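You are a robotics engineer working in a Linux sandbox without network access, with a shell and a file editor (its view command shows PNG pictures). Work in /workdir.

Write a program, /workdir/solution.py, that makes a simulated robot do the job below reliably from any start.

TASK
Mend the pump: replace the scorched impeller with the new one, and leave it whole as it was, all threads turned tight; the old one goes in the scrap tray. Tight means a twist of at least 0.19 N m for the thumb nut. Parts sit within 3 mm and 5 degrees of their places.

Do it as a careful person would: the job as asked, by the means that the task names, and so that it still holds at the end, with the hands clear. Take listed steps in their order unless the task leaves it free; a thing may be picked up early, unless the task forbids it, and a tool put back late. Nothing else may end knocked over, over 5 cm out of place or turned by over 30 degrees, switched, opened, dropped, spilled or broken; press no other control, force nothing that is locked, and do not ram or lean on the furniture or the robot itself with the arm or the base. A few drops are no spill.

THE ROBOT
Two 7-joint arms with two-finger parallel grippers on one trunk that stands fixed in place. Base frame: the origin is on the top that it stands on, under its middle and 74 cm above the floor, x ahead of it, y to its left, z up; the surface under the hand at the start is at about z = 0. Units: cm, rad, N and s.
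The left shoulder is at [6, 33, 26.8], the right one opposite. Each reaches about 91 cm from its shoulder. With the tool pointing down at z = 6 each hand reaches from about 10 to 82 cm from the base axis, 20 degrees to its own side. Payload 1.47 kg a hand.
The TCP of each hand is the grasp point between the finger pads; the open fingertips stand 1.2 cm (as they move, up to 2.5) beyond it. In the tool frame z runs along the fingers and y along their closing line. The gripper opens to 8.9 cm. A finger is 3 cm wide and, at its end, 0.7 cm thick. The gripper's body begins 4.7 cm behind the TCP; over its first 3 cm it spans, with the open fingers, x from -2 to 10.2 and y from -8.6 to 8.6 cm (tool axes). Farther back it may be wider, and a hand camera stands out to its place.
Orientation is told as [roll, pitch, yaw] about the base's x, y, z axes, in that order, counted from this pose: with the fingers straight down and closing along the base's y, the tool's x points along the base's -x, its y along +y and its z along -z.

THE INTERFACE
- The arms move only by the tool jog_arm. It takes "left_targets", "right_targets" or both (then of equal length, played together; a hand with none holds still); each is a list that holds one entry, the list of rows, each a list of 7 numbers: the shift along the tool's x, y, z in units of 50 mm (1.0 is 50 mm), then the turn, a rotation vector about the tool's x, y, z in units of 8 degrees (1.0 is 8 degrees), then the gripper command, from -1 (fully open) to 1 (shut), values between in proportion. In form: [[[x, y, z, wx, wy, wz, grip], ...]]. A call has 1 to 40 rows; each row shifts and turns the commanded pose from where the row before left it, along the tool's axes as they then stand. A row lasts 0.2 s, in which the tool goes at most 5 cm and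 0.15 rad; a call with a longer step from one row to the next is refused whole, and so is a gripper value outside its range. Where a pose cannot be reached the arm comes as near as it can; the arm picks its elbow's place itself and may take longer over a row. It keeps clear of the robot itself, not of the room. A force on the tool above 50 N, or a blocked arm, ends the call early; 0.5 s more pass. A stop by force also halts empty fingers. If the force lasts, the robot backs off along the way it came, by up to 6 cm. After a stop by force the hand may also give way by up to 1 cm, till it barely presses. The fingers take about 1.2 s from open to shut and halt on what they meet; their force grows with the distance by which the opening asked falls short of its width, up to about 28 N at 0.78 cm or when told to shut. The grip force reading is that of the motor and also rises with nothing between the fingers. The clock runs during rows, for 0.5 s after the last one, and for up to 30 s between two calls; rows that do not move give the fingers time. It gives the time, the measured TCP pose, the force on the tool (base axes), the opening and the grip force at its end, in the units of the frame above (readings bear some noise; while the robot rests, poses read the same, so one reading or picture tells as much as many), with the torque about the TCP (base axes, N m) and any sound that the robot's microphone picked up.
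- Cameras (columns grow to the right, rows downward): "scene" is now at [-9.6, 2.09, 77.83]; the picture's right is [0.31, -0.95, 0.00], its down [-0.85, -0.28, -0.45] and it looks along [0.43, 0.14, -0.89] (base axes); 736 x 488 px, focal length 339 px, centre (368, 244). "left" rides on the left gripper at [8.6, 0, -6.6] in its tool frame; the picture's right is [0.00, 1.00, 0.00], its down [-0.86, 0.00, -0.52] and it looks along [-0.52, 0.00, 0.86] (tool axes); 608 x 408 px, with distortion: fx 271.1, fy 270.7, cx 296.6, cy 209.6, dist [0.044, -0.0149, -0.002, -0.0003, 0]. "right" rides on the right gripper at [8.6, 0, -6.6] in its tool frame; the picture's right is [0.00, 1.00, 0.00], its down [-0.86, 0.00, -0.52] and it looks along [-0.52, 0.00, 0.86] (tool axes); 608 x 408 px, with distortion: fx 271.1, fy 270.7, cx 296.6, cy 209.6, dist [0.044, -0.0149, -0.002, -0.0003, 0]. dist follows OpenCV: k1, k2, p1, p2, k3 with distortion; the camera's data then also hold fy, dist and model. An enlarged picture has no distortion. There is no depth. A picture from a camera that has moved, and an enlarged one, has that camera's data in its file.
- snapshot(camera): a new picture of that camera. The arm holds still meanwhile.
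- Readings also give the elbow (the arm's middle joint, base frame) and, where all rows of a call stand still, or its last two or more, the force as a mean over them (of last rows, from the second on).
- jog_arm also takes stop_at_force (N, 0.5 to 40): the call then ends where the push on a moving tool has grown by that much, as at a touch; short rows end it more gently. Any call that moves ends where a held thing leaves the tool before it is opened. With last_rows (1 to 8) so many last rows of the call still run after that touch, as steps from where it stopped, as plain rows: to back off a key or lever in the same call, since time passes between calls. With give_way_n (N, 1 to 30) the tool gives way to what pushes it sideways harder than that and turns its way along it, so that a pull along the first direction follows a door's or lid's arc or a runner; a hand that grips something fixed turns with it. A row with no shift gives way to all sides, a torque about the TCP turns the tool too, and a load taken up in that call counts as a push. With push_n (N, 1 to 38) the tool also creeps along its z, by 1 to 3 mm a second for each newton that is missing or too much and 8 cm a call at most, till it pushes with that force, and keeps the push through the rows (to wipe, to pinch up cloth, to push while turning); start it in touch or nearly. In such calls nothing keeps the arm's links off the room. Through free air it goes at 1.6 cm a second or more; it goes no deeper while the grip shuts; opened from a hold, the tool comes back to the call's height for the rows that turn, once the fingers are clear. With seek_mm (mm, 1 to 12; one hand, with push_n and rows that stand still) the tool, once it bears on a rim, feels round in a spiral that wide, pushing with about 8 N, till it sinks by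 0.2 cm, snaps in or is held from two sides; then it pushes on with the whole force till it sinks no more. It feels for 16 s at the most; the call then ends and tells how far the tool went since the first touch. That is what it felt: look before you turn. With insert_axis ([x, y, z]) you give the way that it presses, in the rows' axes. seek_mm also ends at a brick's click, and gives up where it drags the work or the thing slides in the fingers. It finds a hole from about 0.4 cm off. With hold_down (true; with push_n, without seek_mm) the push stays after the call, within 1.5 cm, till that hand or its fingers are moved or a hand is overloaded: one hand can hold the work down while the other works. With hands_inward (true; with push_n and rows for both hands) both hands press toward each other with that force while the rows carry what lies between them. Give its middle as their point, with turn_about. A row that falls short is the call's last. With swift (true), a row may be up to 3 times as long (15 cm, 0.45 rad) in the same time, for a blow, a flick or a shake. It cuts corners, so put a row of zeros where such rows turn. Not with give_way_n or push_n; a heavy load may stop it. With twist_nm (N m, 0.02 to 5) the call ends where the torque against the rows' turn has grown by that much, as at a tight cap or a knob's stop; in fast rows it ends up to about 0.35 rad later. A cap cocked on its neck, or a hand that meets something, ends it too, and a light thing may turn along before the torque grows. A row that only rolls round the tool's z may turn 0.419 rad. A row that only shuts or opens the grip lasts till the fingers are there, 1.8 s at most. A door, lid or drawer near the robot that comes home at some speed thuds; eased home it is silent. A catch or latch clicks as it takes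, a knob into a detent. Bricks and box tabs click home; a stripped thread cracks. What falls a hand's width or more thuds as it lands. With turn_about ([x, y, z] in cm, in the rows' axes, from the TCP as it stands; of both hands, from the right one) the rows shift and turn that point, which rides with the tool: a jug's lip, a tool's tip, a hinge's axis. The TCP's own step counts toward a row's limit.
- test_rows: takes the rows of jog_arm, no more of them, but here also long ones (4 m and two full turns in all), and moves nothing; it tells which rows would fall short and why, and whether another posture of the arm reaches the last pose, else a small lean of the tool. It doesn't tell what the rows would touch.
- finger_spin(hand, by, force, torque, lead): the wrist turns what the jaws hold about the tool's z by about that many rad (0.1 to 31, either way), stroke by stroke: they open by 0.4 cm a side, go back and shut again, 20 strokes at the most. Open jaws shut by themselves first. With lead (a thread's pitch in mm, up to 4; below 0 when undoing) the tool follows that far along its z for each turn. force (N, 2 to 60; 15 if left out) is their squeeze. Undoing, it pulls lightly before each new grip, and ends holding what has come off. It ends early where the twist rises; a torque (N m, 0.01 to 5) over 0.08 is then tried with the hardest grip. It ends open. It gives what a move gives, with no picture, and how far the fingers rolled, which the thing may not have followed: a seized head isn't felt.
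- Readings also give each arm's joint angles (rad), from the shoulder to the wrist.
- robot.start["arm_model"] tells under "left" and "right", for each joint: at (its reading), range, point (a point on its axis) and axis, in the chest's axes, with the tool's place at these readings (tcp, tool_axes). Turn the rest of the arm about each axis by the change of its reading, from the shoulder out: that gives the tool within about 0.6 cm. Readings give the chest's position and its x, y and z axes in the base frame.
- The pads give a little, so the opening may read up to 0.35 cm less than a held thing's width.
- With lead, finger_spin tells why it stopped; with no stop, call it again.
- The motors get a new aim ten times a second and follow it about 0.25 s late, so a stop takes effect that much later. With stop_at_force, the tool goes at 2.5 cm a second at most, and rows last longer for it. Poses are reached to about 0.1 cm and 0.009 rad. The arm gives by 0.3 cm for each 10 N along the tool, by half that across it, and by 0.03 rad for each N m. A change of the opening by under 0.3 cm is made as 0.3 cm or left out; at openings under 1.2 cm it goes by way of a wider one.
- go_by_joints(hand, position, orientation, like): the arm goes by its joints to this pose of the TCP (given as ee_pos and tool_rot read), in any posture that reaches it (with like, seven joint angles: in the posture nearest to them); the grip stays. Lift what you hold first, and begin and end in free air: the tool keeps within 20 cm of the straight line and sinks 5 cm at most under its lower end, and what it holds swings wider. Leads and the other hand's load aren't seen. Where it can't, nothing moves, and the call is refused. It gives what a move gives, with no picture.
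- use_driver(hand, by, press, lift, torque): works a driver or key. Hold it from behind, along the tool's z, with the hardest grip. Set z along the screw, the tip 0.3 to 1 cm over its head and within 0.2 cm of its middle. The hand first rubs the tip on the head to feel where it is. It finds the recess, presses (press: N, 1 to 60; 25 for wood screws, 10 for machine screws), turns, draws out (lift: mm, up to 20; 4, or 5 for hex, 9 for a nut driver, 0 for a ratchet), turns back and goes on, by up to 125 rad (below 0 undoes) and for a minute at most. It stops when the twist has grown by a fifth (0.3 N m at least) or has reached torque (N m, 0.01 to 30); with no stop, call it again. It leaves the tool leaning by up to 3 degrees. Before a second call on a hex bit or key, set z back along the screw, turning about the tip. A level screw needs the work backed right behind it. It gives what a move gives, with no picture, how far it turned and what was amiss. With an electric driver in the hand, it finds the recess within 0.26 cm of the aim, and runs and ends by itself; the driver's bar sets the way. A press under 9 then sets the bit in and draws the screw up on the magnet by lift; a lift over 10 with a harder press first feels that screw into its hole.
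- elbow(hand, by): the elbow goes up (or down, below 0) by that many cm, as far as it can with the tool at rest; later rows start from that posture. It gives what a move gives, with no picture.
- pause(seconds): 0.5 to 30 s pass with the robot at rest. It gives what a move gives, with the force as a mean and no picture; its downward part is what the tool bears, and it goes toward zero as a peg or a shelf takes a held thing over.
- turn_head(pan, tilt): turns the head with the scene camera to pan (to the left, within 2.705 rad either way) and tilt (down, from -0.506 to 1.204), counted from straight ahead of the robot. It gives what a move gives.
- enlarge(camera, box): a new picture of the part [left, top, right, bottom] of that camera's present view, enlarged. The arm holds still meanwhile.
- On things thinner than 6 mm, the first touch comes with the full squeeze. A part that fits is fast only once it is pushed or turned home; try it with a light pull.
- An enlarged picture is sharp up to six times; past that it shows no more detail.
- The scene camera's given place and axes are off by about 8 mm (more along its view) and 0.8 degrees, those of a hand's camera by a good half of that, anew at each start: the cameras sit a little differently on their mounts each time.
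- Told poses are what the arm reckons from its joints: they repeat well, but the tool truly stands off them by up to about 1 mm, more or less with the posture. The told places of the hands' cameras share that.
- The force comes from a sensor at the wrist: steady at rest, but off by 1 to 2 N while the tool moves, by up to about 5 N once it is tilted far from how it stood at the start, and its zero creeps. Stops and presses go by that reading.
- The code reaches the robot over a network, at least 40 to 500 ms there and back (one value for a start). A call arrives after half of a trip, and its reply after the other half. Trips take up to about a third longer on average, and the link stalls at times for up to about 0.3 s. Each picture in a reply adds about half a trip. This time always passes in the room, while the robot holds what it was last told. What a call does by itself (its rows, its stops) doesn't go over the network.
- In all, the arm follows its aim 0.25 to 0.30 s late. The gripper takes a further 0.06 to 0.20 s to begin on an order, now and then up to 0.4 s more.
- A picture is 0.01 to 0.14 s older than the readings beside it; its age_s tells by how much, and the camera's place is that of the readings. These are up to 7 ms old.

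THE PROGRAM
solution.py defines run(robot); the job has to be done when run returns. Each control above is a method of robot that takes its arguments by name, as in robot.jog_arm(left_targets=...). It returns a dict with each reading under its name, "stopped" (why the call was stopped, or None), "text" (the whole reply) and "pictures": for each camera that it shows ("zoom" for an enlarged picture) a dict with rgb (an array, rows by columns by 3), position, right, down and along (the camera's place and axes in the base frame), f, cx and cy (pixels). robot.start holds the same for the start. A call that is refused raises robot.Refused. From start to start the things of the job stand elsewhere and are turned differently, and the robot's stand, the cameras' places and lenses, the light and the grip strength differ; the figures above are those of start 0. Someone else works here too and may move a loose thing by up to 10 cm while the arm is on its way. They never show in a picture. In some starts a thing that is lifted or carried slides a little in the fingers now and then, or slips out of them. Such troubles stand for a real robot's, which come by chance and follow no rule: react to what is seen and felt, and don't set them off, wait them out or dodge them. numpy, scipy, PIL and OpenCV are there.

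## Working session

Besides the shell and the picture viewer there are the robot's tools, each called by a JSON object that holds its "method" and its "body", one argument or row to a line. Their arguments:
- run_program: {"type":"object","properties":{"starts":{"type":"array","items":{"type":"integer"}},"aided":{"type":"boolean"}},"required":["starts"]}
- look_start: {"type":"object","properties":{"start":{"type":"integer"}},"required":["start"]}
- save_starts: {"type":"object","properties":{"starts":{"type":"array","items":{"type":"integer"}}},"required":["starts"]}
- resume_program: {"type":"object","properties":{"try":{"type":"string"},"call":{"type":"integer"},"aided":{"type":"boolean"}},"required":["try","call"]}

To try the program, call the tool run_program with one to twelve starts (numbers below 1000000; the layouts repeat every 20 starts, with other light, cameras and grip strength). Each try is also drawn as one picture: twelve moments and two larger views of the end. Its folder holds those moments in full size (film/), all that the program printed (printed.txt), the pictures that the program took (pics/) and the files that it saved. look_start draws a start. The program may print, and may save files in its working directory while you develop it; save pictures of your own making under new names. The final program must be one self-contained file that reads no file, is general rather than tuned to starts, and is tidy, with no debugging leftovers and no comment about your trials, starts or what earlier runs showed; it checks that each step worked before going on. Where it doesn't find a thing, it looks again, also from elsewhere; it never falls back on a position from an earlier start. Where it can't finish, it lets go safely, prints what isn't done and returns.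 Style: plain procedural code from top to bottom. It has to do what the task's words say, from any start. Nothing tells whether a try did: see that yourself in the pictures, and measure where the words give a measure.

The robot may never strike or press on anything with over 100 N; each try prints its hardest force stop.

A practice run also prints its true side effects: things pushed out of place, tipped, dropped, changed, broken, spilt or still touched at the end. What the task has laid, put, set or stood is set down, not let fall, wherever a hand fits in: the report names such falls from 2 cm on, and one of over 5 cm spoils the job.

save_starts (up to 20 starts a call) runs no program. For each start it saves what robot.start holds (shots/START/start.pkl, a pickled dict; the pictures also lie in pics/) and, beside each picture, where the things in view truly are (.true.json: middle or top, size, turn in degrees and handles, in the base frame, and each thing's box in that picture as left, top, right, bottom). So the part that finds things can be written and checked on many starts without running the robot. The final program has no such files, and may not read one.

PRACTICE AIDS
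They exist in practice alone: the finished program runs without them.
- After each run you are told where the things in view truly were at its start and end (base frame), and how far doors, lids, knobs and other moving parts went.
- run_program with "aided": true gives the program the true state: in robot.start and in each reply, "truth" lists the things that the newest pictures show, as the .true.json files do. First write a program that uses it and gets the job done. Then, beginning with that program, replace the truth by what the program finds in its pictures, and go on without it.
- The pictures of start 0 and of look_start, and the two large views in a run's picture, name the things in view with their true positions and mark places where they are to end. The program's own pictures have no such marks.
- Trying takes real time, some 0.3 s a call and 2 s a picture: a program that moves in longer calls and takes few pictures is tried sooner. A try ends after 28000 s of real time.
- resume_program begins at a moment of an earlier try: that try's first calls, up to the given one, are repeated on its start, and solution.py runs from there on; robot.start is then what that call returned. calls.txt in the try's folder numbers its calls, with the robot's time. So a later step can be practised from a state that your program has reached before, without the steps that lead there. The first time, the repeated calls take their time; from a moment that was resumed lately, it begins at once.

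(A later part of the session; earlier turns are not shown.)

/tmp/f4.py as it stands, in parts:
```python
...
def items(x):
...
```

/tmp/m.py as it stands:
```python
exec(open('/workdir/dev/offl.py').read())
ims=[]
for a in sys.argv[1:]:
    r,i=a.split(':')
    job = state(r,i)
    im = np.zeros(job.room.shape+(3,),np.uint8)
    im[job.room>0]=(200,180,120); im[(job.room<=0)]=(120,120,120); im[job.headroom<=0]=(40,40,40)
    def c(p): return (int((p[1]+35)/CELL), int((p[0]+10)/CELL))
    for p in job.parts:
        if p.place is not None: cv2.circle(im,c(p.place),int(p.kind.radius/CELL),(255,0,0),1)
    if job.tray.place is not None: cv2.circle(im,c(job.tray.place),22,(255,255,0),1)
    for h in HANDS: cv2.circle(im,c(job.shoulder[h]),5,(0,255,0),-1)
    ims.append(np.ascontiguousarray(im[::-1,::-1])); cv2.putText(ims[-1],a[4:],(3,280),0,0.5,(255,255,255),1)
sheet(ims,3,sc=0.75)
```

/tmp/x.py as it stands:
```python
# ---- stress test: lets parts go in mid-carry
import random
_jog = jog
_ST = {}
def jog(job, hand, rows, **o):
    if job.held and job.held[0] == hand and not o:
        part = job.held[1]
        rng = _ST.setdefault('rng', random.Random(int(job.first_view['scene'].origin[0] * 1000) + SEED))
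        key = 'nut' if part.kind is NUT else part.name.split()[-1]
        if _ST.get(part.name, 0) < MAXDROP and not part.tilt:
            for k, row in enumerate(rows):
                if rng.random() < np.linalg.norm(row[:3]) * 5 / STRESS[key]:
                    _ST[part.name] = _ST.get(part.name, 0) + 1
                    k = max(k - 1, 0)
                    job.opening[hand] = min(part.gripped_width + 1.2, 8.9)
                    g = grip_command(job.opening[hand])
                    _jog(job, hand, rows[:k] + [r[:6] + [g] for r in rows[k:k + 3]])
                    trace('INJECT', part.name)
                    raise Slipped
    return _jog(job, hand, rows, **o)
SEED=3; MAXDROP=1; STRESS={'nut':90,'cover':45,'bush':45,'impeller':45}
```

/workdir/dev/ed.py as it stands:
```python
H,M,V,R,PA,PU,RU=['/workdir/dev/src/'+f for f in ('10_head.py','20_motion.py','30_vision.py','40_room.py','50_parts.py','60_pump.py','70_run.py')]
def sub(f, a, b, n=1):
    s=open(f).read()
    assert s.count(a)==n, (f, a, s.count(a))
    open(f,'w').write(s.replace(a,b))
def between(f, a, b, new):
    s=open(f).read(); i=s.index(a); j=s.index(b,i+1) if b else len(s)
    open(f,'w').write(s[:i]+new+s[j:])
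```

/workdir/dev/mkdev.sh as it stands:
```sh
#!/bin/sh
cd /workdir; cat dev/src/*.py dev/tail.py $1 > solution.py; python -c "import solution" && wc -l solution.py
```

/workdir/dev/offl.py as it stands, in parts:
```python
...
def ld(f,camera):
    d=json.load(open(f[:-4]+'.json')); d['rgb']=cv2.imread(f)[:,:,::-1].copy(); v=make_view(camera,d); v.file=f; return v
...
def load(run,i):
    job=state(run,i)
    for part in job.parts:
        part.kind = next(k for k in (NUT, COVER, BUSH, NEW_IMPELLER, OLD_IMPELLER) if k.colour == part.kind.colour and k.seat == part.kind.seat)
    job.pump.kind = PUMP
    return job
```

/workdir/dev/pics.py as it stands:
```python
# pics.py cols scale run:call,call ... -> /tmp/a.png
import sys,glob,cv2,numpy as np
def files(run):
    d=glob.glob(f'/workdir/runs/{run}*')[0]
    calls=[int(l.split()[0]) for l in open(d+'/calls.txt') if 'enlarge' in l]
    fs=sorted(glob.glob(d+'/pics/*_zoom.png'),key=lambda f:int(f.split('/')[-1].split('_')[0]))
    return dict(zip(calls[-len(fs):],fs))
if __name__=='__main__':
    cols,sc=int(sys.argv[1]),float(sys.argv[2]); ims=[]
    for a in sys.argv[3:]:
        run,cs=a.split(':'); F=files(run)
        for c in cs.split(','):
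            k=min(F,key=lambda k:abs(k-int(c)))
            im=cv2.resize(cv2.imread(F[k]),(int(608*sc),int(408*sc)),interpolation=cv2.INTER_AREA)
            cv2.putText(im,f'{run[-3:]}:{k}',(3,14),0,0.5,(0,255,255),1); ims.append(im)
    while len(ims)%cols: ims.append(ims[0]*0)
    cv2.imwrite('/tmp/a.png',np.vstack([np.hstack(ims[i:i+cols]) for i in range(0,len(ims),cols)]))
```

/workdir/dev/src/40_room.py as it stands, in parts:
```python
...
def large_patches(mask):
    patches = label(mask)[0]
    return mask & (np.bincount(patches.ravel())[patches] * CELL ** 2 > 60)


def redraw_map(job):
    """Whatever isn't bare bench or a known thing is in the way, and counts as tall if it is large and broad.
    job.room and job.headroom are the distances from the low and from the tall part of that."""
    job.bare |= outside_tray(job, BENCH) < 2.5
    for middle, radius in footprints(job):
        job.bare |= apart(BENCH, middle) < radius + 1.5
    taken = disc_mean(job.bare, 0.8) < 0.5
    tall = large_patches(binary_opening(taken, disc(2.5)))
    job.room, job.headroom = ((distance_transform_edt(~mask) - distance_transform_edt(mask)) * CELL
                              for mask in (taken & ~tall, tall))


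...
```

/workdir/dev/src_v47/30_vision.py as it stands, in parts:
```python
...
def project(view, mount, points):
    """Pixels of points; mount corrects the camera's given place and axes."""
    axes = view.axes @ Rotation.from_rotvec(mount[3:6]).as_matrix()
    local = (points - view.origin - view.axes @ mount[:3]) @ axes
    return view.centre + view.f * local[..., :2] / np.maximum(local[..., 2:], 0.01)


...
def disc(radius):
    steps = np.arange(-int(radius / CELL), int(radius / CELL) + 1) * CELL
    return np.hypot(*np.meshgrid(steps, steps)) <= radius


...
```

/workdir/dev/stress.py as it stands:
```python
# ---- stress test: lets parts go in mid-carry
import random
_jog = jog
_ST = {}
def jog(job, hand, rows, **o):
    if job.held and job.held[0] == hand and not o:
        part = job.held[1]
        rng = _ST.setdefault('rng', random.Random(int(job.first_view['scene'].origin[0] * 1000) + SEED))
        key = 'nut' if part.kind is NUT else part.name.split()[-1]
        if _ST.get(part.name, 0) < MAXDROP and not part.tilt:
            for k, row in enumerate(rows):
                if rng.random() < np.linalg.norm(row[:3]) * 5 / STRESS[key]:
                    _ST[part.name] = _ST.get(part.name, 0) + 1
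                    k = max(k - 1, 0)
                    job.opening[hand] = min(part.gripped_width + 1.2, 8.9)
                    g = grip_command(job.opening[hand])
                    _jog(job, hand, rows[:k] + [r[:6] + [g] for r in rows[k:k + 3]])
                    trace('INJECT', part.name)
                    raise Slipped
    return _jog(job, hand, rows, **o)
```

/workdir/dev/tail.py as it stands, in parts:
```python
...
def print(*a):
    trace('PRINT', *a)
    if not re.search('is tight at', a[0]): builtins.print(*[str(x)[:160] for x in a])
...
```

View /tmp/a.png

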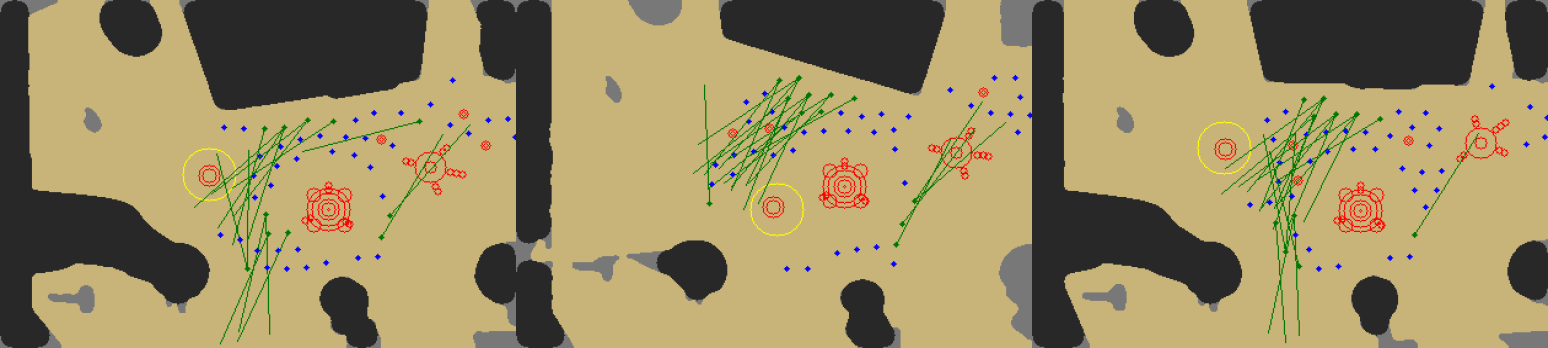

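```bash
cd /workdir/dev; cat > /tmp/e.py <<'E'
from ed import *
sub(R, 'tall = large_patches(binary_opening(taken, disc(2.5)))', 'tall = taken & large_patches(binary_opening(taken, disc(2.5), border_value=1))')
sub(R, '''Whatever isn't bare bench or a known thing is in the way, and counts as tall if it is large and broad.
    job.room and job.headroom are the distances from the low and from the tall part of that."""''', '''Whatever isn't bare bench or a known thing is in the way, and counts as tall if it is large and broad
    or runs off the map. job.room and job.headroom are the distances from the low and from the tall part."""''')
E
PYTHONPATH=. python /tmp/e.py; cd /workdir; (cat dev/stress.py; echo "SEED=4; MAXDROP=1; STRESS={'nut':70,'cover':45,'bush':45,'impeller':55}") > /tmp/x.py; dev/mkdev.sh /tmp/x.py
```

```text
1751 solution.py
```

{"method": "run_program", "body": {
  "starts": [720,721,722,723,724,725,726,727,728,729,731,736]
}}

```text
start 720: the program ran to its end; ended at 838 s after 626 calls; force stops 0; side effects: none; picture: runs/050_start720/film.png
truly, at the start (base frame, cm): new impeller middle [24.5, 10.9, 1.8], turned -118.0 degrees; pump cover middle [19.6, 2.6, 11.4], turned -90.0 degrees; thumb nut middle [23.7, 3.0, 11.3], turned -90.0 degrees; thumb nut middle [16.3, 7.7, 11.3], turned -90.0 degrees; thumb nut middle [15.5, -1.3, 11.3], turned -90.0 degrees; scrap top [25.6, 27.4, 0.4], turned -99.0 degrees; pump leaflet middle [51.0, 6.3, 13.3], turned -81.0 degrees; scrap tray middle [25.6, 27.4, 1.3], turned -99.0 degrees; copper elbow middle [36.5, 50.0, 1.4], turned 130.0 degrees; masking tape middle [56.0, 42.0, 1.3], turned -65.0 degrees
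truly, at the end (base frame, cm): new impeller middle [24.5, 10.9, 1.8], turned -118.0 degrees; thrust bush middle [18.4, 3.2, 11.9], turned -99.0 degrees; pump cover middle [31.7, -18.0, 2.4], turned -117.0 degrees; thumb nut middle [9.8, 13.7, 1.7], turned -95.0 degrees; thumb nut middle [34.0, -27.5, 1.7], turned 67.0 degrees; thumb nut middle [23.2, -9.5, 1.2], turned 46.0 degrees; scorched impeller middle [18.5, 3.0, 8.4], turned -90.0 degrees; scrap top [25.6, 27.4, 0.4], turned -99.0 degrees; tool box lid middle [55.4, -46.0, 16.7], turned to -0.0 degrees (shut 0.0, open 105.0); tool box middle [55.5, -46.0, 6.2], turned -88.0 degrees; chiller plate middle [25.5, -51.4, 1.5], turned 0.0 degrees
truly, parts that move: tool box lid turns from 0 (shut) to 105 (open) degrees: -0 at the start, -0 to -0 on the way, -0 at the end
The first thumb nut has slipped out of the hand.
The second thumb nut has slipped out of the hand.
The cover has slipped out of the hand.
The thrust bush has slipped out of the hand.
Stopped: the thrust bush was not found. Not done: take off the thrust bush; lay the old impeller in the scrap tray; fit the new impeller; fit the thrust bush; f

start 721: the program ran to its end; ended at 1583 s after 897 calls; force stops 0; side effects: none; picture: runs/050_start721/film.png
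truly, at the start (base frame, cm): new impeller middle [15.2, 11.1, 1.8], turned 125.0 degrees; pump cover middle [24.6, 7.6, 11.4], turned -90.0 degrees; thumb nut middle [28.7, 8.0, 11.3], turned -90.0 degrees; thumb nut middle [21.3, 12.7, 11.3], turned -90.0 degrees; thumb nut middle [20.5, 3.7, 11.3], turned -90.0 degrees; scrap top [32.5, 25.7, 0.4], turned 125.0 degrees; pump leaflet middle [62.5, 5.7, 13.3], turned -89.0 degrees; copper elbow middle [41.5, 55.0, 1.4], turned 130.0 degrees; scrap tray middle [32.5, 25.7, 1.3], turned 125.0 degrees
truly, at the end (base frame, cm): pump cover middle [24.5, 7.5, 11.4], turned -90.0 degrees; thumb nut middle [28.7, 8.0, 11.3], turned 69.0 degrees; thumb nut middle [21.3, 12.7, 11.3], turned -19.0 degrees; thumb nut middle [20.5, 3.7, 11.3], turned -135.0 degrees; scorched impeller middle [32.8, 26.7, 2.5], turned -61.0 degrees; scrap top [32.7, 26.0, 0.4], turned 126.0 degrees; tool box lid middle [60.4, -41.0, 16.7], turned to -0.0 degrees (shut 0.0, open 105.0); tool box middle [60.5, -41.0, 6.2], turned -88.0 degrees; chiller plate middle [30.5, -46.4, 1.5], turned 0.0 degrees; chiller plate middle [30.5, -54.6, 1.5], turned 0.0 degrees
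truly, parts that move: tool box lid turns from 0 (shut) to 105 (open) degrees: -0 at the start, -0 to -0 on the way, -0 at the end
The old impeller has slipped out of the hand.
The new impeller has slipped out of the hand.
The thrust bush has slipped out of the hand.
The cover has slipped out of the hand.
The first thumb nut has slipped out of the hand.
The third thumb nut has slipped out of the hand.
The pump is mended and the old impeller lies in the scrap tray.

start 722: the program ran to its end; ended at 1299 s after 741 calls; force stops 0; side effects: none; picture: runs/050_start722/film.png
truly, at the start (base frame, cm): new impeller middle [18.8, -7.3, 1.8], turned -146.0 degrees; pump cover middle [29.6, 7.6, 11.4], turned -90.0 degrees; thumb nut middle [33.7, 8.0, 11.3], turned -90.0 degrees; thumb nut middle [26.3, 12.7, 11.3], turned -90.0 degrees; thumb nut middle [25.5, 3.7, 11.3], turned -90.0 degrees; scrap top [29.0, 26.5, 0.4], turned -86.0 degrees; copper elbow middle [46.5, 55.0, 1.4], turned 130.0 degrees; masking tape middle [66.0, 47.0, 1.3], turned -65.0 degrees; pump leaflet middle [63.7, 11.9, 13.3], turned -94.0 degrees; scrap tray middle [29.0, 26.5, 1.3], turned -86.0 degrees
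truly, at the end (base frame, cm): pump cover middle [29.6, 7.6, 11.4], turned -90.0 degrees; thumb nut middle [33.7, 8.0, 11.3], turned -170.0 degrees; thumb nut middle [26.3, 12.7, 11.3], turned -136.0 degrees; thumb nut middle [25.5, 3.7, 11.3], turned -155.0 degrees; scorched impeller middle [29.1, 26.6, 2.2], turned -82.0 degrees; scrap top [29.0, 26.5, 0.4], turned -86.0 degrees; tool box lid middle [65.4, -41.0, 16.7], turned to -0.0 degrees (shut 0.0, open 105.0); chiller plate middle [35.5, -46.4, 1.5], turned 0.0 degrees; tool box middle [65.5, -41.0, 6.2], turned -88.0 degrees; chiller plate middle [35.5, -54.6, 1.5], turned 0.0 degrees
truly, parts that move: tool box lid turns from 0 (shut) to 105 (open) degrees: -0 at the start, -0 to -0 on the way, -0 at the end
The first thumb nut has slipped out of the hand.
The third thumb nut has slipped out of the hand.
The pump is mended and the old impeller lies in the scrap tray.

start 723: the program ran to its end; ended at 1090 s after 637 calls; force stops 0; side effects: none; picture: runs/050_start723/film.png
truly, at the start (base frame, cm): new impeller middle [12.8, -3.8, 1.8], turned -109.0 degrees; pump cover middle [29.6, 7.5, 11.4], turned -90.0 degrees; thumb nut middle [33.7, 8.0, 11.3], turned -90.0 degrees; thumb nut middle [26.3, 12.7, 11.3], turned -90.0 degrees; thumb nut middle [25.5, 3.7, 11.3], turned -90.0 degrees; pump leaflet middle [54.4, 4.0, 13.3], turned -95.0 degrees; copper elbow middle [46.5, 55.0, 1.4], turned 130.0 degrees; scrap tray middle [20.8, 33.6, 1.3], turned -105.0 degrees; masking tape middle [66.0, 47.0, 1.3], turned -65.0 degrees
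truly, at the end (base frame, cm): pump cover middle [29.6, 7.6, 11.4], turned -90.0 degrees; thumb nut middle [33.7, 8.0, 11.3], turned -2.0 degrees; thumb nut middle [26.3, 12.7, 11.3], turned 39.0 degrees; thumb nut middle [25.5, 3.7, 11.3], turned -172.0 degrees; scorched impeller middle [21.6, 34.0, 2.2], turned 76.0 degrees; scrap top [20.8, 33.6, 0.4], turned -105.0 degrees; tool box lid middle [65.4, -41.0, 16.7], turned to -0.0 degrees (shut 0.0, open 105.0); chiller plate middle [35.5, -46.4, 1.5], turned 0.0 degrees; tool box middle [65.5, -41.0, 6.2], turned -88.0 degrees; chiller plate middle [35.5, -54.6, 1.5], turned 0.0 degrees
truly, parts that move: tool box lid turns from 0 (shut) to 105 (open) degrees: -0 at the start, -0 to -0 on the way, -0 at the end
The second thumb nut has slipped out of the hand.
The third thumb nut has slipped out of the hand.
The thrust bush has slipped out of the hand.
The new impeller has slipped out of the hand.
The cover has slipped out of the hand.
The pump is mended and the old impeller lies in the scrap tray.

start 724: the program ran to its end; ended at 1590 s after 973 calls; force stops 0; side effects: none; picture: runs/050_start724/film.png
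truly, at the start (base frame, cm): new impeller middle [23.8, 3.8, 1.8], turned 110.0 degrees; thrust bush middle [23.5, 23.0, 10.8], turned -90.0 degrees; pump cover middle [24.6, 22.5, 11.4], turned -90.0 degrees; thumb nut middle [28.7, 23.0, 11.3], turned -90.0 degrees; thumb nut middle [21.3, 27.7, 11.3], turned -90.0 degrees; thumb nut middle [20.5, 18.7, 11.3], turned -90.0 degrees; scrap top [22.1, 46.8, 0.4], turned -115.0 degrees; pump leaflet middle [48.8, 25.9, 13.3], turned -84.0 degrees; copper elbow middle [41.5, 70.0, 1.4], turned 130.0 degrees; scrap tray middle [22.1, 46.8, 1.3], turned -115.0 degrees
truly, at the end (base frame, cm): pump cover middle [24.7, 22.6, 11.4], turned -90.0 degrees; thumb nut middle [28.7, 23.0, 11.3], turned -111.0 degrees; thumb nut middle [21.3, 27.7, 11.3], turned 165.0 degrees; thumb nut middle [20.5, 18.7, 11.3], turned 57.0 degrees; scorched impeller middle [22.7, 46.1, 2.2], turned 92.0 degrees; scrap top [22.1, 46.8, 0.4], turned -115.0 degrees; tool box lid middle [60.4, -26.0, 16.7], turned to -0.0 degrees (shut 0.0, open 105.0); chiller plate middle [30.5, -31.4, 1.5], turned 0.0 degrees; chiller plate middle [30.5, -39.6, 1.5], turned 0.0 degrees; tool box middle [60.5, -26.0, 6.2], turned -88.0 degrees; plate rest middle [30.5, -43.7, 0.6], turned -90.0 degrees
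truly, parts that move: tool box lid turns from 0 (shut) to 105 (open) degrees: -0 at the start, -0 to -0 on the way, -0 at the end
The first thumb nut has slipped out of the hand.
The second thumb nut has slipped out of the hand.
The old impeller has slipped out of the hand.
The thrust bush has slipped out of the hand.
The cover has slipped out of the hand.
The third thumb nut has slipped out of the hand.
The pump is mended and the old impeller lies in the scrap tray.

start 725: the program ran to its end; ended at 1731 s after 1010 calls; force stops 0; side effects: none; picture: runs/050_start725/film.png
truly, at the start (base frame, cm): new impeller middle [35.5, -6.3, 1.8], turned -60.0 degrees; thrust bush middle [23.5, 23.0, 10.8], turned -90.0 degrees; pump cover middle [24.6, 22.5, 11.4], turned -90.0 degrees; thumb nut middle [28.7, 23.0, 11.3], turned -90.0 degrees; thumb nut middle [21.3, 27.7, 11.3], turned -90.0 degrees; thumb nut middle [20.5, 18.7, 11.3], turned -90.0 degrees; scrap top [21.6, 48.6, 0.4], turned -108.0 degrees; pump leaflet middle [55.1, 19.9, 13.3], turned -104.0 degrees; scrap tray middle [21.6, 48.6, 1.3], turned -108.0 degrees; tool box lid middle [60.4, -26.0, 16.7], turned to -0.0 degrees (shut 0.0, open 105.0)
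truly, at the end (base frame, cm): new impeller middle [23.5, 23.0, 8.4], turned -109.0 degrees; thrust bush middle [23.5, 23.0, 10.8], turned -123.0 degrees; pump cover middle [24.6, 22.6, 11.4], turned -90.0 degrees; thumb nut middle [28.7, 23.0, 11.3], turned -78.0 degrees; thumb nut middle [21.3, 27.7, 11.3], turned -162.0 degrees; thumb nut middle [20.5, 18.7, 11.3], turned -135.0 degrees; scorched impeller middle [21.4, 48.5, 2.2], turned -112.0 degrees; scrap top [21.6, 48.6, 0.4], turned -108.0 degrees; tool box lid middle [61.2, -26.1, 16.7], turned to -0.0 degrees (shut 0.0, open 105.0); chiller plate middle [30.5, -31.4, 1.5], turned 0.0 degrees; chiller plate middle [30.5, -39.6, 1.5], turned 0.0 degrees; tool box middle [61.3, -26.1, 6.2], turned -90.0 degrees; plate rest middle [30.5, -43.7, 0.6], turned -90.0 degrees
truly, parts that move: tool box lid turns from 0 (shut) to 105 (open) degrees: -0 at the start, -0 to -0 on the way, -0 at the end
The new impeller has slipped out of the hand.
The third thumb nut has slipped out of the hand.
The pump is mended and the old impeller lies in the scrap tray.

start 726: the program ran to its end; ended at 1795 s after 1052 calls; force stops 0; side effects: none; picture: runs/050_start726/film.png
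truly, at the start (base frame, cm): new impeller middle [16.3, -11.7, 1.8], turned -115.0 degrees; pump cover middle [24.6, 2.6, 11.4], turned -90.0 degrees; thumb nut middle [28.7, 3.0, 11.3], turned -90.0 degrees; thumb nut middle [21.3, 7.7, 11.3], turned -90.0 degrees; thumb nut middle [20.5, -1.3, 11.3], turned -90.0 degrees; scrap top [19.0, 17.6, 0.4], turned -8.0 degrees; pump leaflet middle [55.3, 5.9, 13.3], turned -107.0 degrees; scrap tray middle [19.0, 17.6, 1.3], turned -8.0 degrees; tool box lid middle [60.4, -46.0, 16.7], turned to -0.0 degrees (shut 0.0, open 105.0); copper elbow middle [41.5, 50.0, 1.4], turned 130.0 degrees
truly, at the end (base frame, cm): pump cover middle [24.5, 2.5, 11.4], turned -90.0 degrees; thumb nut middle [28.7, 3.0, 11.3], turned -166.0 degrees; thumb nut middle [21.3, 7.7, 11.3], turned -40.0 degrees; thumb nut middle [20.5, -1.3, 11.3], turned -7.0 degrees; scorched impeller middle [19.4, 17.8, 2.2], turned -124.0 degrees; scrap top [18.8, 17.7, 0.4], turned -8.0 degrees; tool box lid middle [60.4, -46.0, 16.7], turned to -0.0 degrees (shut 0.0, open 105.0); tool box middle [60.5, -46.0, 6.2], turned -88.0 degrees; chiller plate middle [30.5, -51.4, 1.5], turned 0.0 degrees
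truly, parts that move: tool box lid turns from 0 (shut) to 105 (open) degrees: -0 at the start, -0 to -0 on the way, -0 at the end
The first thumb nut has slipped out of the hand.
The cover has slipped out of the hand.
The thrust bush has slipped out of the hand.
The new impeller has slipped out of the hand.
The new impeller has slipped out of the hand.
The new impeller has slipped out of the hand.
The thrust bush has slipped out of the hand.
The first thumb nut has slipped out of the hand.
The second thumb nut has slipped out of the hand.
The third thumb nut has slipped out of the hand.
The pump is mended and the old impeller lies in the scrap tray.

start 727: the program ran to its end; ended at 1358 s after 828 calls; force stops 0; side effects: none; picture: runs/050_start727/film.png
truly, at the start (base frame, cm): new impeller middle [21.8, -9.5, 1.8], turned 154.0 degrees; pump cover middle [19.6, 2.6, 11.4], turned -90.0 degrees; thumb nut middle [23.7, 3.0, 11.3], turned -90.0 degrees; thumb nut middle [16.3, 7.7, 11.3], turned -90.0 degrees; thumb nut middle [15.5, -1.3, 11.3], turned -90.0 degrees; scrap top [31.3, 30.8, 0.4], turned -83.0 degrees; pump leaflet middle [54.1, 1.3, 13.3], turned -91.0 degrees; scrap tray middle [31.3, 30.8, 1.3], turned -83.0 degrees; copper elbow middle [36.5, 50.0, 1.4], turned 130.0 degrees; masking tape middle [56.0, 42.0, 1.3], turned -65.0 degrees
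truly, at the end (base frame, cm): new impeller middle [18.5, 3.0, 8.4], turned 169.0 degrees; pump cover middle [19.6, 2.6, 11.4], turned -90.0 degrees; thumb nut middle [23.7, 3.0, 11.3], turned 180.0 degrees; thumb nut middle [16.3, 7.7, 11.3], turned -105.0 degrees; thumb nut middle [15.5, -1.3, 11.3], turned 85.0 degrees; scorched impeller middle [31.6, 30.9, 2.2], turned -89.0 degrees; scrap top [31.3, 30.8, 0.4], turned -83.0 degrees; tool box lid middle [55.4, -46.0, 16.7], turned to -0.0 degrees (shut 0.0, open 105.0); tool box middle [55.5, -46.0, 6.2], turned -88.0 degrees; chiller plate middle [25.5, -51.4, 1.5], turned 0.0 degrees
truly, parts that move: tool box lid turns from 0 (shut) to 105 (open) degrees: -0 at the start, -0 to -0 on the way, -0 at the end
The second thumb nut has slipped out of the hand.
The cover has slipped out of the hand.
The old impeller has slipped out of the hand.
The first thumb nut has slipped out of the hand.
The second thumb nut has slipped out of the hand.
The pump is mended and the old impeller lies in the scrap tray.

start 728: the program ran to its end; ended at 634 s after 363 calls; force stops 0; side effects: none; picture: runs/050_start728/film.png
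truly, at the start (base frame, cm): new impeller middle [22.1, -0.3, 1.8], turned 117.0 degrees; thrust bush middle [23.5, 13.0, 10.8], turned -90.0 degrees; pump cover middle [24.6, 12.6, 11.4], turned -90.0 degrees; thumb nut middle [28.7, 13.0, 11.3], turned -90.0 degrees; thumb nut middle [21.3, 17.7, 11.3], turned -90.0 degrees; thumb nut middle [20.5, 8.7, 11.3], turned -90.0 degrees; scorched impeller middle [23.5, 13.0, 8.4], turned -90.0 degrees; scrap top [28.6, 29.5, 0.4], turned -159.0 degrees; copper elbow middle [41.5, 60.0, 1.4], turned 130.0 degrees; pump leaflet middle [52.9, 16.9, 13.3], turned -104.0 degrees; masking tape middle [61.0, 52.0, 1.3], turned -65.0 degrees; scrap tray middle [28.6, 29.5, 1.3], turned -159.0 degrees
truly, at the end (base frame, cm): new impeller middle [22.1, -0.3, 1.8], turned 117.0 degrees; thrust bush middle [23.5, 13.0, 10.8], turned -90.0 degrees; pump cover middle [24.6, 12.6, 11.4], turned -90.0 degrees; thumb nut middle [28.7, 10.5, 1.6], turned 32.0 degrees; thumb nut middle [15.8, -6.1, 1.7], turned 5.0 degrees; thumb nut middle [7.9, 10.4, 1.7], turned 27.0 degrees; scrap top [28.6, 29.5, 0.4], turned -159.0 degrees; tool box lid middle [60.4, -36.0, 16.7], turned to -0.0 degrees (shut 0.0, open 105.0); tool box middle [60.5, -36.0, 6.2], turned -88.0 degrees; chiller plate middle [30.5, -41.4, 1.5], turned 0.0 degrees; chiller plate middle [30.5, -49.6, 1.5], turned 0.0 degrees; plate rest middle [30.5, -53.7, 0.6], turned -90.0 degrees
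truly, parts that move: tool box lid turns from 0 (shut) to 105 (open) degrees: -0 at the start, -0 to -0 on the way, -0 at the end
The second thumb nut has slipped out of the hand.
The third thumb nut has slipped out of the hand.
Stopped: the third thumb nut was not found. Not done: take off the third thumb nut; take off the cover; take off the thrust bush; lay the old impeller in the sc

start 729: the program ran to its end; ended at 1195 s after 856 calls; force stops 0; side effects: none; picture: runs/050_start729/film.png
truly, at the start (base frame, cm): new impeller middle [36.7, -4.7, 1.8], turned 89.0 degrees; thrust bush middle [28.5, 8.0, 10.8], turned -90.0 degrees; pump cover middle [29.6, 7.6, 11.4], turned -90.0 degrees; thumb nut middle [33.7, 8.0, 11.3], turned -90.0 degrees; thumb nut middle [26.3, 12.7, 11.3], turned -90.0 degrees; thumb nut middle [25.5, 3.7, 11.3], turned -90.0 degrees; scorched impeller middle [28.5, 8.0, 8.4], turned -90.0 degrees; scrap top [33.2, 43.9, 0.4], turned -95.0 degrees; pump leaflet middle [54.1, 12.3, 13.3], turned -91.0 degrees; scrap tray middle [33.2, 43.9, 1.3], turned -95.0 degrees; copper elbow middle [46.5, 55.0, 1.4], turned 130.0 degrees
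truly, at the end (base frame, cm): new impeller middle [28.5, 8.0, 8.4], turned -110.0 degrees; thrust bush middle [27.0, 6.5, 10.8], turned -179.0 degrees; pump cover middle [18.7, -10.5, 2.4], turned -97.0 degrees; thumb nut middle [27.6, -4.9, 1.7], turned -121.0 degrees; thumb nut middle [31.1, 28.1, 1.7], turned -179.0 degrees; thumb nut middle [33.0, -11.0, 1.1], turned -131.0 degrees; scorched impeller middle [34.0, 43.1, 2.6], turned -151.0 degrees; scrap top [33.2, 43.9, 0.4], turned -96.0 degrees; tool box lid middle [65.4, -41.0, 16.7], turned to -0.0 degrees (shut 0.0, open 105.0); chiller plate middle [35.5, -46.4, 1.5], turned 0.0 degrees; tool box middle [65.5, -41.0, 6.2], turned -88.0 degrees; chiller plate middle [35.5, -54.6, 1.5], turned 0.0 degrees
truly, parts that move: tool box lid turns from 0 (shut) to 105 (open) degrees: -0 at the start, -0 to -0 on the way, -0 at the end
The first thumb nut has slipped out of the hand.
The third thumb nut has slipped out of the hand.
The cover has slipped out of the hand.
The old impeller has slipped out of the hand.
The new impeller has slipped out of the hand.
The thrust bush has slipped out of the hand.
Stopped: the thrust bush was not found. Not done: fit the thrust bush; fit the cover; run the first thumb nut down; run the second thumb nut down; run the third

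start 731: the program ran to its end; ended at 1152 s after 709 calls; force stops 0; side effects: none; picture: runs/050_start731/film.png
truly, at the start (base frame, cm): new impeller middle [33.7, 2.8, 1.8], turned 134.0 degrees; pump cover middle [19.6, 7.6, 11.4], turned -90.0 degrees; thumb nut middle [23.7, 8.0, 11.3], turned -90.0 degrees; thumb nut middle [16.3, 12.7, 11.3], turned -90.0 degrees; thumb nut middle [15.5, 3.7, 11.3], turned -90.0 degrees; scrap top [29.7, 38.4, 0.4], turned -88.0 degrees; pump leaflet middle [51.9, 12.0, 13.3], turned -91.0 degrees; copper elbow middle [36.5, 55.0, 1.4], turned 130.0 degrees; scrap tray middle [29.7, 38.4, 1.3], turned -88.0 degrees; masking tape middle [56.0, 47.0, 1.3], turned -65.0 degrees
truly, at the end (base frame, cm): new impeller middle [18.5, 8.0, 8.4], turned 85.0 degrees; pump cover middle [19.6, 7.6, 11.4], turned -90.0 degrees; thumb nut middle [32.4, -27.5, 1.7], turned -96.0 degrees; thumb nut middle [31.7, 20.5, 1.7], turned 14.0 degrees; thumb nut middle [16.7, -9.3, 1.7], turned -105.0 degrees; scorched impeller middle [29.6, 37.8, 2.6], turned -148.0 degrees; scrap top [29.7, 38.4, 0.4], turned -88.0 degrees; tool box lid middle [55.4, -41.0, 16.7], turned to -0.0 degrees (shut 0.0, open 105.0); tool box middle [55.5, -41.0, 6.2], turned -88.0 degrees; chiller plate middle [25.5, -46.4, 1.5], turned 0.0 degrees
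truly, parts that move: tool box lid turns from 0 (shut) to 105 (open) degrees: -0 at the start, -0 to -0 on the way, -0 at the end
The second thumb nut has slipped out of the hand.
The third thumb nut has slipped out of the hand.
The cover has slipped out of the hand.
The thrust bush has slipped out of the hand.
The old impeller has slipped out of the hand.
The old impeller has slipped out of the hand.
The new impeller has slipped out of the hand.
Stopped: the arm keeps running into something. Not done: run the first thumb nut down; run the second thumb nut down; run the third thumb nut down; tighten the

start 736: the program ran to its end; ended at 784 s after 506 calls; force stops 0; side effects: wp worn was dropped, not set down; picture: runs/050_start736/film.png
truly, at the start (base frame, cm): new impeller middle [21.8, -5.7, 1.8], turned 55.0 degrees; thrust bush middle [28.5, 8.0, 10.8], turned -90.0 degrees; pump cover middle [29.6, 7.5, 11.4], turned -90.0 degrees; thumb nut middle [33.7, 8.0, 11.3], turned -90.0 degrees; thumb nut middle [26.3, 12.7, 11.3], turned -90.0 degrees; thumb nut middle [25.5, 3.7, 11.3], turned -90.0 degrees; scorched impeller middle [28.5, 8.0, 8.4], turned -90.0 degrees; scrap top [26.5, 43.9, 0.4], turned -96.0 degrees; copper elbow middle [46.5, 55.0, 1.4], turned 130.0 degrees; scrap tray middle [26.5, 43.9, 1.3], turned -96.0 degrees; pump leaflet middle [62.3, 8.5, 13.3], turned -76.0 degrees; masking tape middle [66.0, 47.0, 1.3], turned -65.0 degrees
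truly, at the end (base frame, cm): new impeller middle [21.8, -5.7, 1.8], turned 55.0 degrees; thrust bush middle [28.8, -11.2, 0.5], turned -91.0 degrees; pump cover middle [35.6, -29.4, 2.4], turned -126.0 degrees; thumb nut middle [38.5, 24.2, 1.7], turned 148.0 degrees; thumb nut middle [31.0, 27.8, 1.7], turned -94.0 degrees; thumb nut middle [38.9, -2.1, 1.1], turned 6.0 degrees; scorched impeller middle [16.2, -33.9, 2.2], turned -76.0 degrees; scrap top [26.5, 43.9, 0.4], turned -96.0 degrees; tool box lid middle [65.4, -41.0, 16.7], turned to -0.0 degrees (shut 0.0, open 105.0); chiller plate middle [35.5, -46.4, 1.5], turned 0.0 degrees; tool box middle [65.5, -41.0, 6.2], turned -88.0 degrees; chiller plate middle [35.5, -54.6, 1.5], turned 0.0 degrees
truly, parts that move: tool box lid turns from 0 (shut) to 105 (open) degrees: -0 at the start, -0 to -0 on the way, -0 at the end
The second thumb nut has slipped out of the hand.
The third thumb nut has slipped out of the hand.
The cover has slipped out of the hand.
The old impeller has slipped out of the hand.
Stopped: the old impeller was not found. Not done: lay the old impeller in the scrap tray; fit the new impeller; fit the thrust bush; fit the cover; run the fir
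```

```bash
cd /workdir; dev/L 050_start731 200 | sed -n '/===== 11/,$p' | grep -v ' down \[' | head -20; echo; dev/L 050_start725 210 | grep -E 'STOP|SETDOWN|approach|SLIP|FOUND|TEXT|===== (8|9|1[0-9])' | sed 's/; the commanded.*//' | head -40
```

```text
[663 1079s] ===== 11 run the first nut down tests 118
[667 1081s] sight first nut [30.95 25.67 -0. 0. ] 0.0 0.0
[667 1081s] shape 0.78 None
[672 1084s] sight first nut [23.3 28.86 -0. 0. ] 0.42 1.0
[677 1098s] approach right 403.84 -20 180 0.73
[680 1104s] grip first nut None 2.55
[686 1117s] STOP stopped in row 39 (right hand): the arm was blocked; the commanded pose is now the measured one
[686 1117s] SETDOWN False right [ 35.75 -18.25 0. ] 131.37 62 at [ 34.15 -16.13 10.03] elbow [ 6.7 -10.2 46. ] F [ 0.6 -0.6 -1.5] stopped in row 39 (right hand): the arm was blocked; the commanded pos
[690 1120s] STOP stopped in row 2 (right hand): the arm was blocked (hand on something outside); the commanded pose is now the measured one
[690 1120s] SETDOWN False right [ 32.25 -20.25 0. ] 130.91 62 at [ 31.02 -18.81 9.48] elbow [ 6.08 -10.5 46.29] F [ 0.5 -1.8 -2.3] stopped in row 2 (right hand): the arm was blocked (hand on something
[693 1122s] STOP stopped in row 3 (right hand): the arm was blocked (forearm on something outside); the commanded pose is now the measured one
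[693 1122s] PRINT Stopped: the arm keeps running into something. Not done: run the first nut down; run the second thumb nut down; run the third thumb nut down; tighten the thumb nuts.
[705 1142s] set down first nut -1.93 1.01

[22 32s] TEXT right hand out of reach, approached as far as the arm can: row 14 (row 14: the arm would meet the other arm; short by 1.3 cm and 0.017 rad)
[27 34s] TEXT right hand out of reach, approached as far as the arm can: row 2 (row 2: the arm would meet the other arm; short by 3.0 cm and 0.052 rad)
[28 35s] TEXT right hand out of reach, approached as far as the arm can: row 2 (row 2: the arm would meet the other arm; short by 0.5 cm and 0.017 rad)
[181 279s] SETDOWN False right [11.25 9.25 0. ] 187.92 0 at [10.78 8.87 6.51] elbow [ 9.59 -24.28 54.98] F [-0.3 0. -0.5] None
[388 618s] approach left 62.86 0 0 2.85
[406 646s] ===== 8 fit the new impeller tests 70
[415 665s] approach right 372.15 0 0 3.61
[423 675s] SLIP at [33.56 5.45 10.3 ] width 6.23
[438 684s] FOUND new impeller bench [ 33.09 -10.42 0. ] 180
[438 684s] ===== 8 fit the new impeller tests 76
[445 689s] approach right 354.84 0 180 4.03
[459 718s] SETDOWN True right [ 39.5 -26. 0. ] 101.8 62 at [ 38.11 -19.37 6.27] elbow [14.4 -5.99 36.21] F [-0.1 0. 0. ] None
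[460 723s] TEXT right hand out of reach, approached as far as the arm can: row 24 (row 24: joint 6, 7 at its end (1 is at the shoulder); short by 1.0 cm and 0.14 rad)
[473 738s] approach right 285 0 73 1.98
[494 771s] approach right 145 0 73 2.85
[507 794s] SETDOWN True right [ 39.5 -26.25 0. ] 101.39 62 at [ 38.32 -20.38 6.17] elbow [-1.11 -7.3 40.01] F [ 0.2 0.2 -0.2] None
[516 808s] approach right 267.3 0 0 1.88
[535 846s] ===== 9 fit the thrust bush tests 91
[542 855s] approach right 357.45 0 0 2.32
[560 880s] ===== 10 fit the cover tests 94
[568 886s] approach right 362.74 0 0 5.47
[585 912s] ===== 11 run the first nut down tests 97
[592 919s] approach right 383.34 0 0 4.35
[612 945s] approach right 178.29 -20 180 3.45
[625 972s] SETDOWN True right [17. 4.75 0. ] 328.75 62 at [23.42 0.85 5.39] elbow [ 19.02 -21.71 51.12] F [-0.1 0.2 0.6] None
[634 985s] approach right 330 0 90 3.65
[657 1022s] approach right 15 -20 90 3.54
[670 1050s] SETDOWN True right [32.75 0.25 0. ] 156.18 62 at [26.32 3.09 6.51] elbow [ 1.11 -6.09 38.6 ] F [-0.2 0.7 -0.4] None
[671 1054s] TEXT right hand out of reach, approached as far as the arm can: row 18 (row 18: joint 6, 7 at its end (1 is at the shoulder); short by 0.5 cm and 0.017 rad)
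[679 1068s] approach right 380.81 0 0 4.09
[752 1213s] ===== 12 run the second nut down tests 112
[759 1220s] approach right 186.58 0 0 4.07
[799 1310s] ===== 13 run the third nut down tests 114
[806 1316s] approach right 377.62 0 0 12.84
[813 1329s] TEXT heard: thud
[813 1329s] SLIP at [28.68 22.99 18.4 ] width 3.75
[828 1338s] FOUND third nut bench [37.23 18.67 -0. ] 180
[828 1338s] ===== 13 run the third nut down tests 119
[838 1361s] approach left 20.4 -12 180 0.58
[864 1418s] approach right 387.99 -20 180 4.58
```

```bash
cd /workdir; python - <<'E'
import pickle,glob,numpy as np
np.set_printoptions(precision=2,suppress=True,linewidth=200)
s=pickle.load(open(sorted(glob.glob('shots/*/start.pkl'))[0],'rb'))
m=s['arm_model']['right']
for k,v in m.items(): print(k,np.array(v).round(2).tolist())
E
python dev/pics.py 2 1.0 050_start731:683,694
```

```text
at [0.76, 0.06, 0.09, 1.62, -0.01, 1.46, -2.29]
range [[-3.05, 3.05], [-2.02, 2.06], [-3.05, 3.05], [-0.05, 3.16], [-3.05, 3.05], [-1.66, 3.11], [-3.05, 3.05]]
point [[6.0, -33.0, 0.0], [6.0, -33.0, 0.0], [7.37, -31.71, 29.24], [10.83, -27.78, 28.91], [33.94, -1.61, 32.68], [33.94, -1.61, 32.68], [38.97, 4.1, 22.98]]
axis [[0.0, 0.0, 1.0], [-0.69, 0.73, 0.0], [0.05, 0.04, 1.0], [-0.75, 0.66, 0.01], [0.66, 0.75, -0.11], [-0.75, 0.66, -0.0], [0.0, -0.0, -1.0]]Traceback (most recent call last):
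  File "<stdin>", line 5, in <module>
numpy._core._exceptions._UFuncOutputCastingError: Cannot cast ufunc 'multiply' output from dtype('float64') to dtype('bool') with casting rule 'same_kind'
```

View /tmp/a.png

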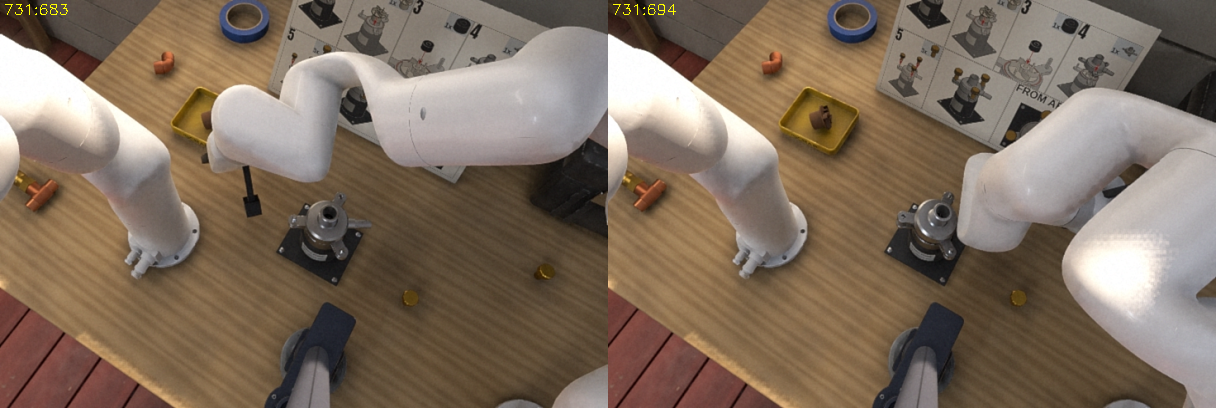

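```bash
cd /workdir; cat > /tmp/t.py <<'E'
exec(open('/workdir/dev/offl.py').read())
F=files('050_start725')
vs=[(k,ld(f,'scene')) for k,f in F.items()]
vs=[(k,v) for k,v in vs if v.origin[2]>70]
def patch(v,m=0):
    px=project(v,np.zeros(6),np.array([51.,-7,4])); x,y=int(px[0]),int(px[1]); return v.rgb[y-25-m:y+25+m,x-22-m:x+50+m,1].copy()
t=patch(vs[0][1])
for k,v in vs:
    r=cv2.matchTemplate(patch(v,10),t,cv2.TM_CCOEFF_NORMED); _,mx,_,loc=cv2.minMaxLoc(r)
    if mx>0.7: print(k,round(mx,2),np.array(loc)-10,end=' | ')
E
python /tmp/t.py; echo; dev/L 050_start725 120 | sed -n '/^\[445/,/^\[535/p' | grep -v ' down \[\|SETDOWN\|TEXT'; python /tmp/m.py 050_start725:9; python - <<'E'
import cv2; im=cv2.imread('/tmp/a.png'); cv2.imwrite('/tmp/a.png',cv2.resize(im[:,:456],None,fx=1.3,fy=1.3))
E
```

```text
4 1.0 [0 0] | 39 0.97 [1 0] | 319 0.97 [1 0] | 336 0.97 [1 0] | 353 0.91 [1 1] | 370 0.97 [1 0] | 479 0.96 [1 0] | 500 0.97 [1 0] | 844 0.97 [1 0] | 894 0.87 [ 0 -8] | 
[445 689s] approach right 354.84 0 180 4.03
[448 695s] grip new impeller None 4.88
[457 715s] set down new impeller -0.71 0.95
[465 732s] sight new impeller [ 39.93 -27.51 -0. 0. ] 0.42 0.03
[465 732s] shape 0.78 None
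[470 734s] sight new impeller [ 38.74 -23.08 -0. -0. ] 0.42 0.76
[470 734s] shape 0.9 (73, 105, array([ 38.93, -23.08, 0. ]))
[473 738s] approach right 285 0 73 1.98
[476 744s] grip new impeller None 4.97
[485 758s] set down new impeller -0.96 0.71
[491 763s] sight new impeller [ 32.94 -20.95 0. -0. ] 0.38 0.6
[491 763s] shape 0.93 (73, 145, array([ 32.74, -20.61, 0. ]))
[494 771s] approach right 145 0 73 2.85
[497 777s] grip new impeller None 4.97
[505 791s] set down new impeller -0.46 0.85
[513 804s] sight new impeller [ 39.39 -25.72 0. 0. ] 0.93 1.0
[516 808s] approach right 267.3 0 0 1.88
[517 808s] sight new impeller [ 39.42 -25.65 0. -0. ] 0.92 0.99
[520 814s] grip new impeller None 4.83
[526 824s] hold new impeller [-0.1 -0.01 0.13] 0.0 0.88
[530 841s] down new impeller (0, 0) [-0. 0.08 -0.08] [0.5 0.7 0.8]
[535 846s] sight new impeller [23.46 23.01 6.55 0. ] 0.7 1.0
```

View /tmp/a.png

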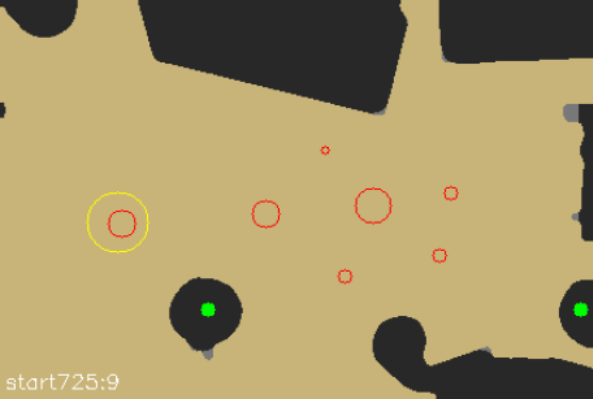

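```bash
cd /workdir; cat > /tmp/t.py <<'E'
exec(open('/workdir/dev/offl.py').read())
F=files('050_start725')
vs=[(k,ld(f,'scene')) for k,f in F.items()]
vs=[(k,v) for k,v in vs if v.origin[2]>70]
def patch(v,m=0):
    px=project(v,np.zeros(6),np.array([50.,-25,6])); x,y=int(px[0]),int(px[1]); return v.rgb[y-25-m:y+25+m,x-30-m:x+12+m,1].copy()
t=patch(vs[1][1])
for k,v in vs:
    r=cv2.matchTemplate(patch(v,8),t,cv2.TM_CCOEFF_NORMED); _,mx,_,loc=cv2.minMaxLoc(r)
    print(k,round(mx,2),np.array(loc)-8,end=' | ')
fs=sorted(glob.glob('/workdir/runs/050_start725/film/*')); ims=[cv2.imread(f) for f in fs]; print()
t=ims[-1][200:250,540:600,1]
for f,im in zip(fs,ims):
    r=cv2.matchTemplate(im[192:258,532:608,1],t,cv2.TM_CCOEFF_NORMED); _,mx,_,loc=cv2.minMaxLoc(r); print(f.split('/')[-1],round(mx,2),np.array(loc)-8,end=' | ')
E
python /tmp/t.py; echo; sed -n '457,464p;505,512p' runs/050_start725/calls.txt | tr '\n' '|'
```

```text
4 0.07 [-8 -8] | 18 1.0 [0 0] | 39 0.08 [-8 -8] | 177 0.32 [-8 -8] | 250 0.56 [ 8 -8] | 319 0.07 [-8 -8] | 336 0.08 [-8 -8] | 353 0.07 [-8 -8] | 370 0.07 [-8 -8] | 451 0.57 [-8  8] | 479 -0.18 [ 2 -8] | 500 -0.46 [-8 -8] | 618 0.24 [8 7] | 640 -0.48 [-8  8] | 663 0.19 [-8  8] | 844 0.08 [-8 -8] | 870 0.43 [-8 -7] | 894 -0.15 [-8 -8] | 917 0.41 [-8  1] | 
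00_0s.png 0.99 [0 0] | 01_54s.png 0.97 [0 0] | 02_102s.png 0.55 [0 0] | 03_170s.png 0.6 [0 0] | 04_266s.png 0.62 [0 0] | 05_415s.png 0.32 [-8  6] | 06_572s.png 0.29 [6 2] | 07_794s.png 0.96 [0 0] | 08_982s.png 0.32 [-8  8] | 09_1215s.png 0.25 [-8  8] | 10_1418s.png 0.34 [5 2] | 11_1731s.png 1.0 [0 0] | 
457 714.8 s jog_arm|458 716.2 s jog_arm|459 717.6 s jog_arm|460 723.1 s jog_arm|461 730.4 s go_by_joints|462 730.5 s test_rows|463 732.3 s jog_arm|464 732.4 s enlarge|505 791.3 s jog_arm|506 792.5 s jog_arm|507 793.8 s jog_arm|508 800.2 s jog_arm|509 802.0 s go_by_joints|510 802.1 s test_rows|511 803.9 s jog_arm|512 804.0 s enlarge|
```

```bash
cd /workdir; cat > solution.py <<'E'
def run(robot):
    print(robot.start.get("right_joint angles"))
    for r in (robot.turn_head(pan=-0.4, tilt=0.9), robot.snapshot(camera="scene")):
        t = r.get("truth") or []
        print([str(x)[:120] for x in t if "tool box" in str(x)])
E
```

```text
(no output)
```

{"method": "resume_program", "body": {
  "try": "050_start725",
  "call": 460,
  "aided": true
}}

```text
start 725: the program ran to its end; ended at 725 s after 2 calls; force stops 0; side effects: none; picture: runs/051_start725/film.png
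truly, at the start (base frame, cm): new impeller middle [35.5, -6.3, 1.8], turned -60.0 degrees; thrust bush middle [23.5, 23.0, 10.8], turned -90.0 degrees; pump cover middle [24.6, 22.5, 11.4], turned -90.0 degrees; thumb nut middle [28.7, 23.0, 11.3], turned -90.0 degrees; thumb nut middle [21.3, 27.7, 11.3], turned -90.0 degrees; thumb nut middle [20.5, 18.7, 11.3], turned -90.0 degrees; scrap top [21.6, 48.6, 0.4], turned -108.0 degrees; pump leaflet middle [55.1, 19.9, 13.3], turned -104.0 degrees; scrap tray middle [21.6, 48.6, 1.3], turned -108.0 degrees; tool box lid middle [60.4, -26.0, 16.7], turned to -0.0 degrees (shut 0.0, open 105.0)
truly, at the end (base frame, cm): new impeller middle [38.8, -22.3, 2.1], turned -146.0 degrees; thrust bush middle [35.0, 12.5, 0.5], turned -139.0 degrees; pump cover middle [25.9, 3.2, 2.4], turned -100.0 degrees; thumb nut middle [27.2, -9.8, 1.7], turned 4.0 degrees; thumb nut middle [16.0, -7.8, 1.7], turned -95.0 degrees; thumb nut middle [12.2, 8.7, 1.7], turned 170.0 degrees; scorched impeller middle [21.4, 48.5, 2.2], turned -112.0 degrees; scrap top [21.6, 48.6, 0.4], turned -108.0 degrees; tool box lid middle [60.4, -26.0, 16.7], turned to -0.0 degrees (shut 0.0, open 105.0); chiller plate middle [30.5, -31.4, 1.5], turned 0.0 degrees; tool box middle [60.5, -26.0, 6.2], turned -88.0 degrees; chiller plate middle [30.5, -39.6, 1.5], turned 0.0 degrees; plate rest middle [30.5, -43.7, 0.6], turned -90.0 degrees
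truly, parts that move: tool box lid turns from 0 (shut) to 105 (open) degrees: -0 at the start, -0 to -0 on the way, -0 at the end
[-1.087, 0.991, 2.143, 1.801, 2.279, -1.655, -3.061]
["{'name': 'tool box lid', 'centre': [60.4, -26.0, 16.7], 'handles': [[49.8, -26.4, 13.1]], 'moves': 'turns', 'axis': [-0.", "{'name': 'tool box', 'centre': [60.5, -26.0, 6.2], 'size': [40.0, 20.8, 12.3], 'yaw': -88.0, 'tilt': 0, 'foot_top_z': [0"]
["{'name': 'tool box lid', 'centre': [60.4, -26.0, 16.7], 'handles': [[49.8, -26.4, 13.1]], 'moves': 'turns', 'axis': [-0.", "{'name': 'tool box', 'centre': [60.5, -26.0, 6.2], 'size': [40.0, 20.8, 12.3], 'yaw': -88.0, 'tilt': 0, 'foot_top_z': [0"]
```

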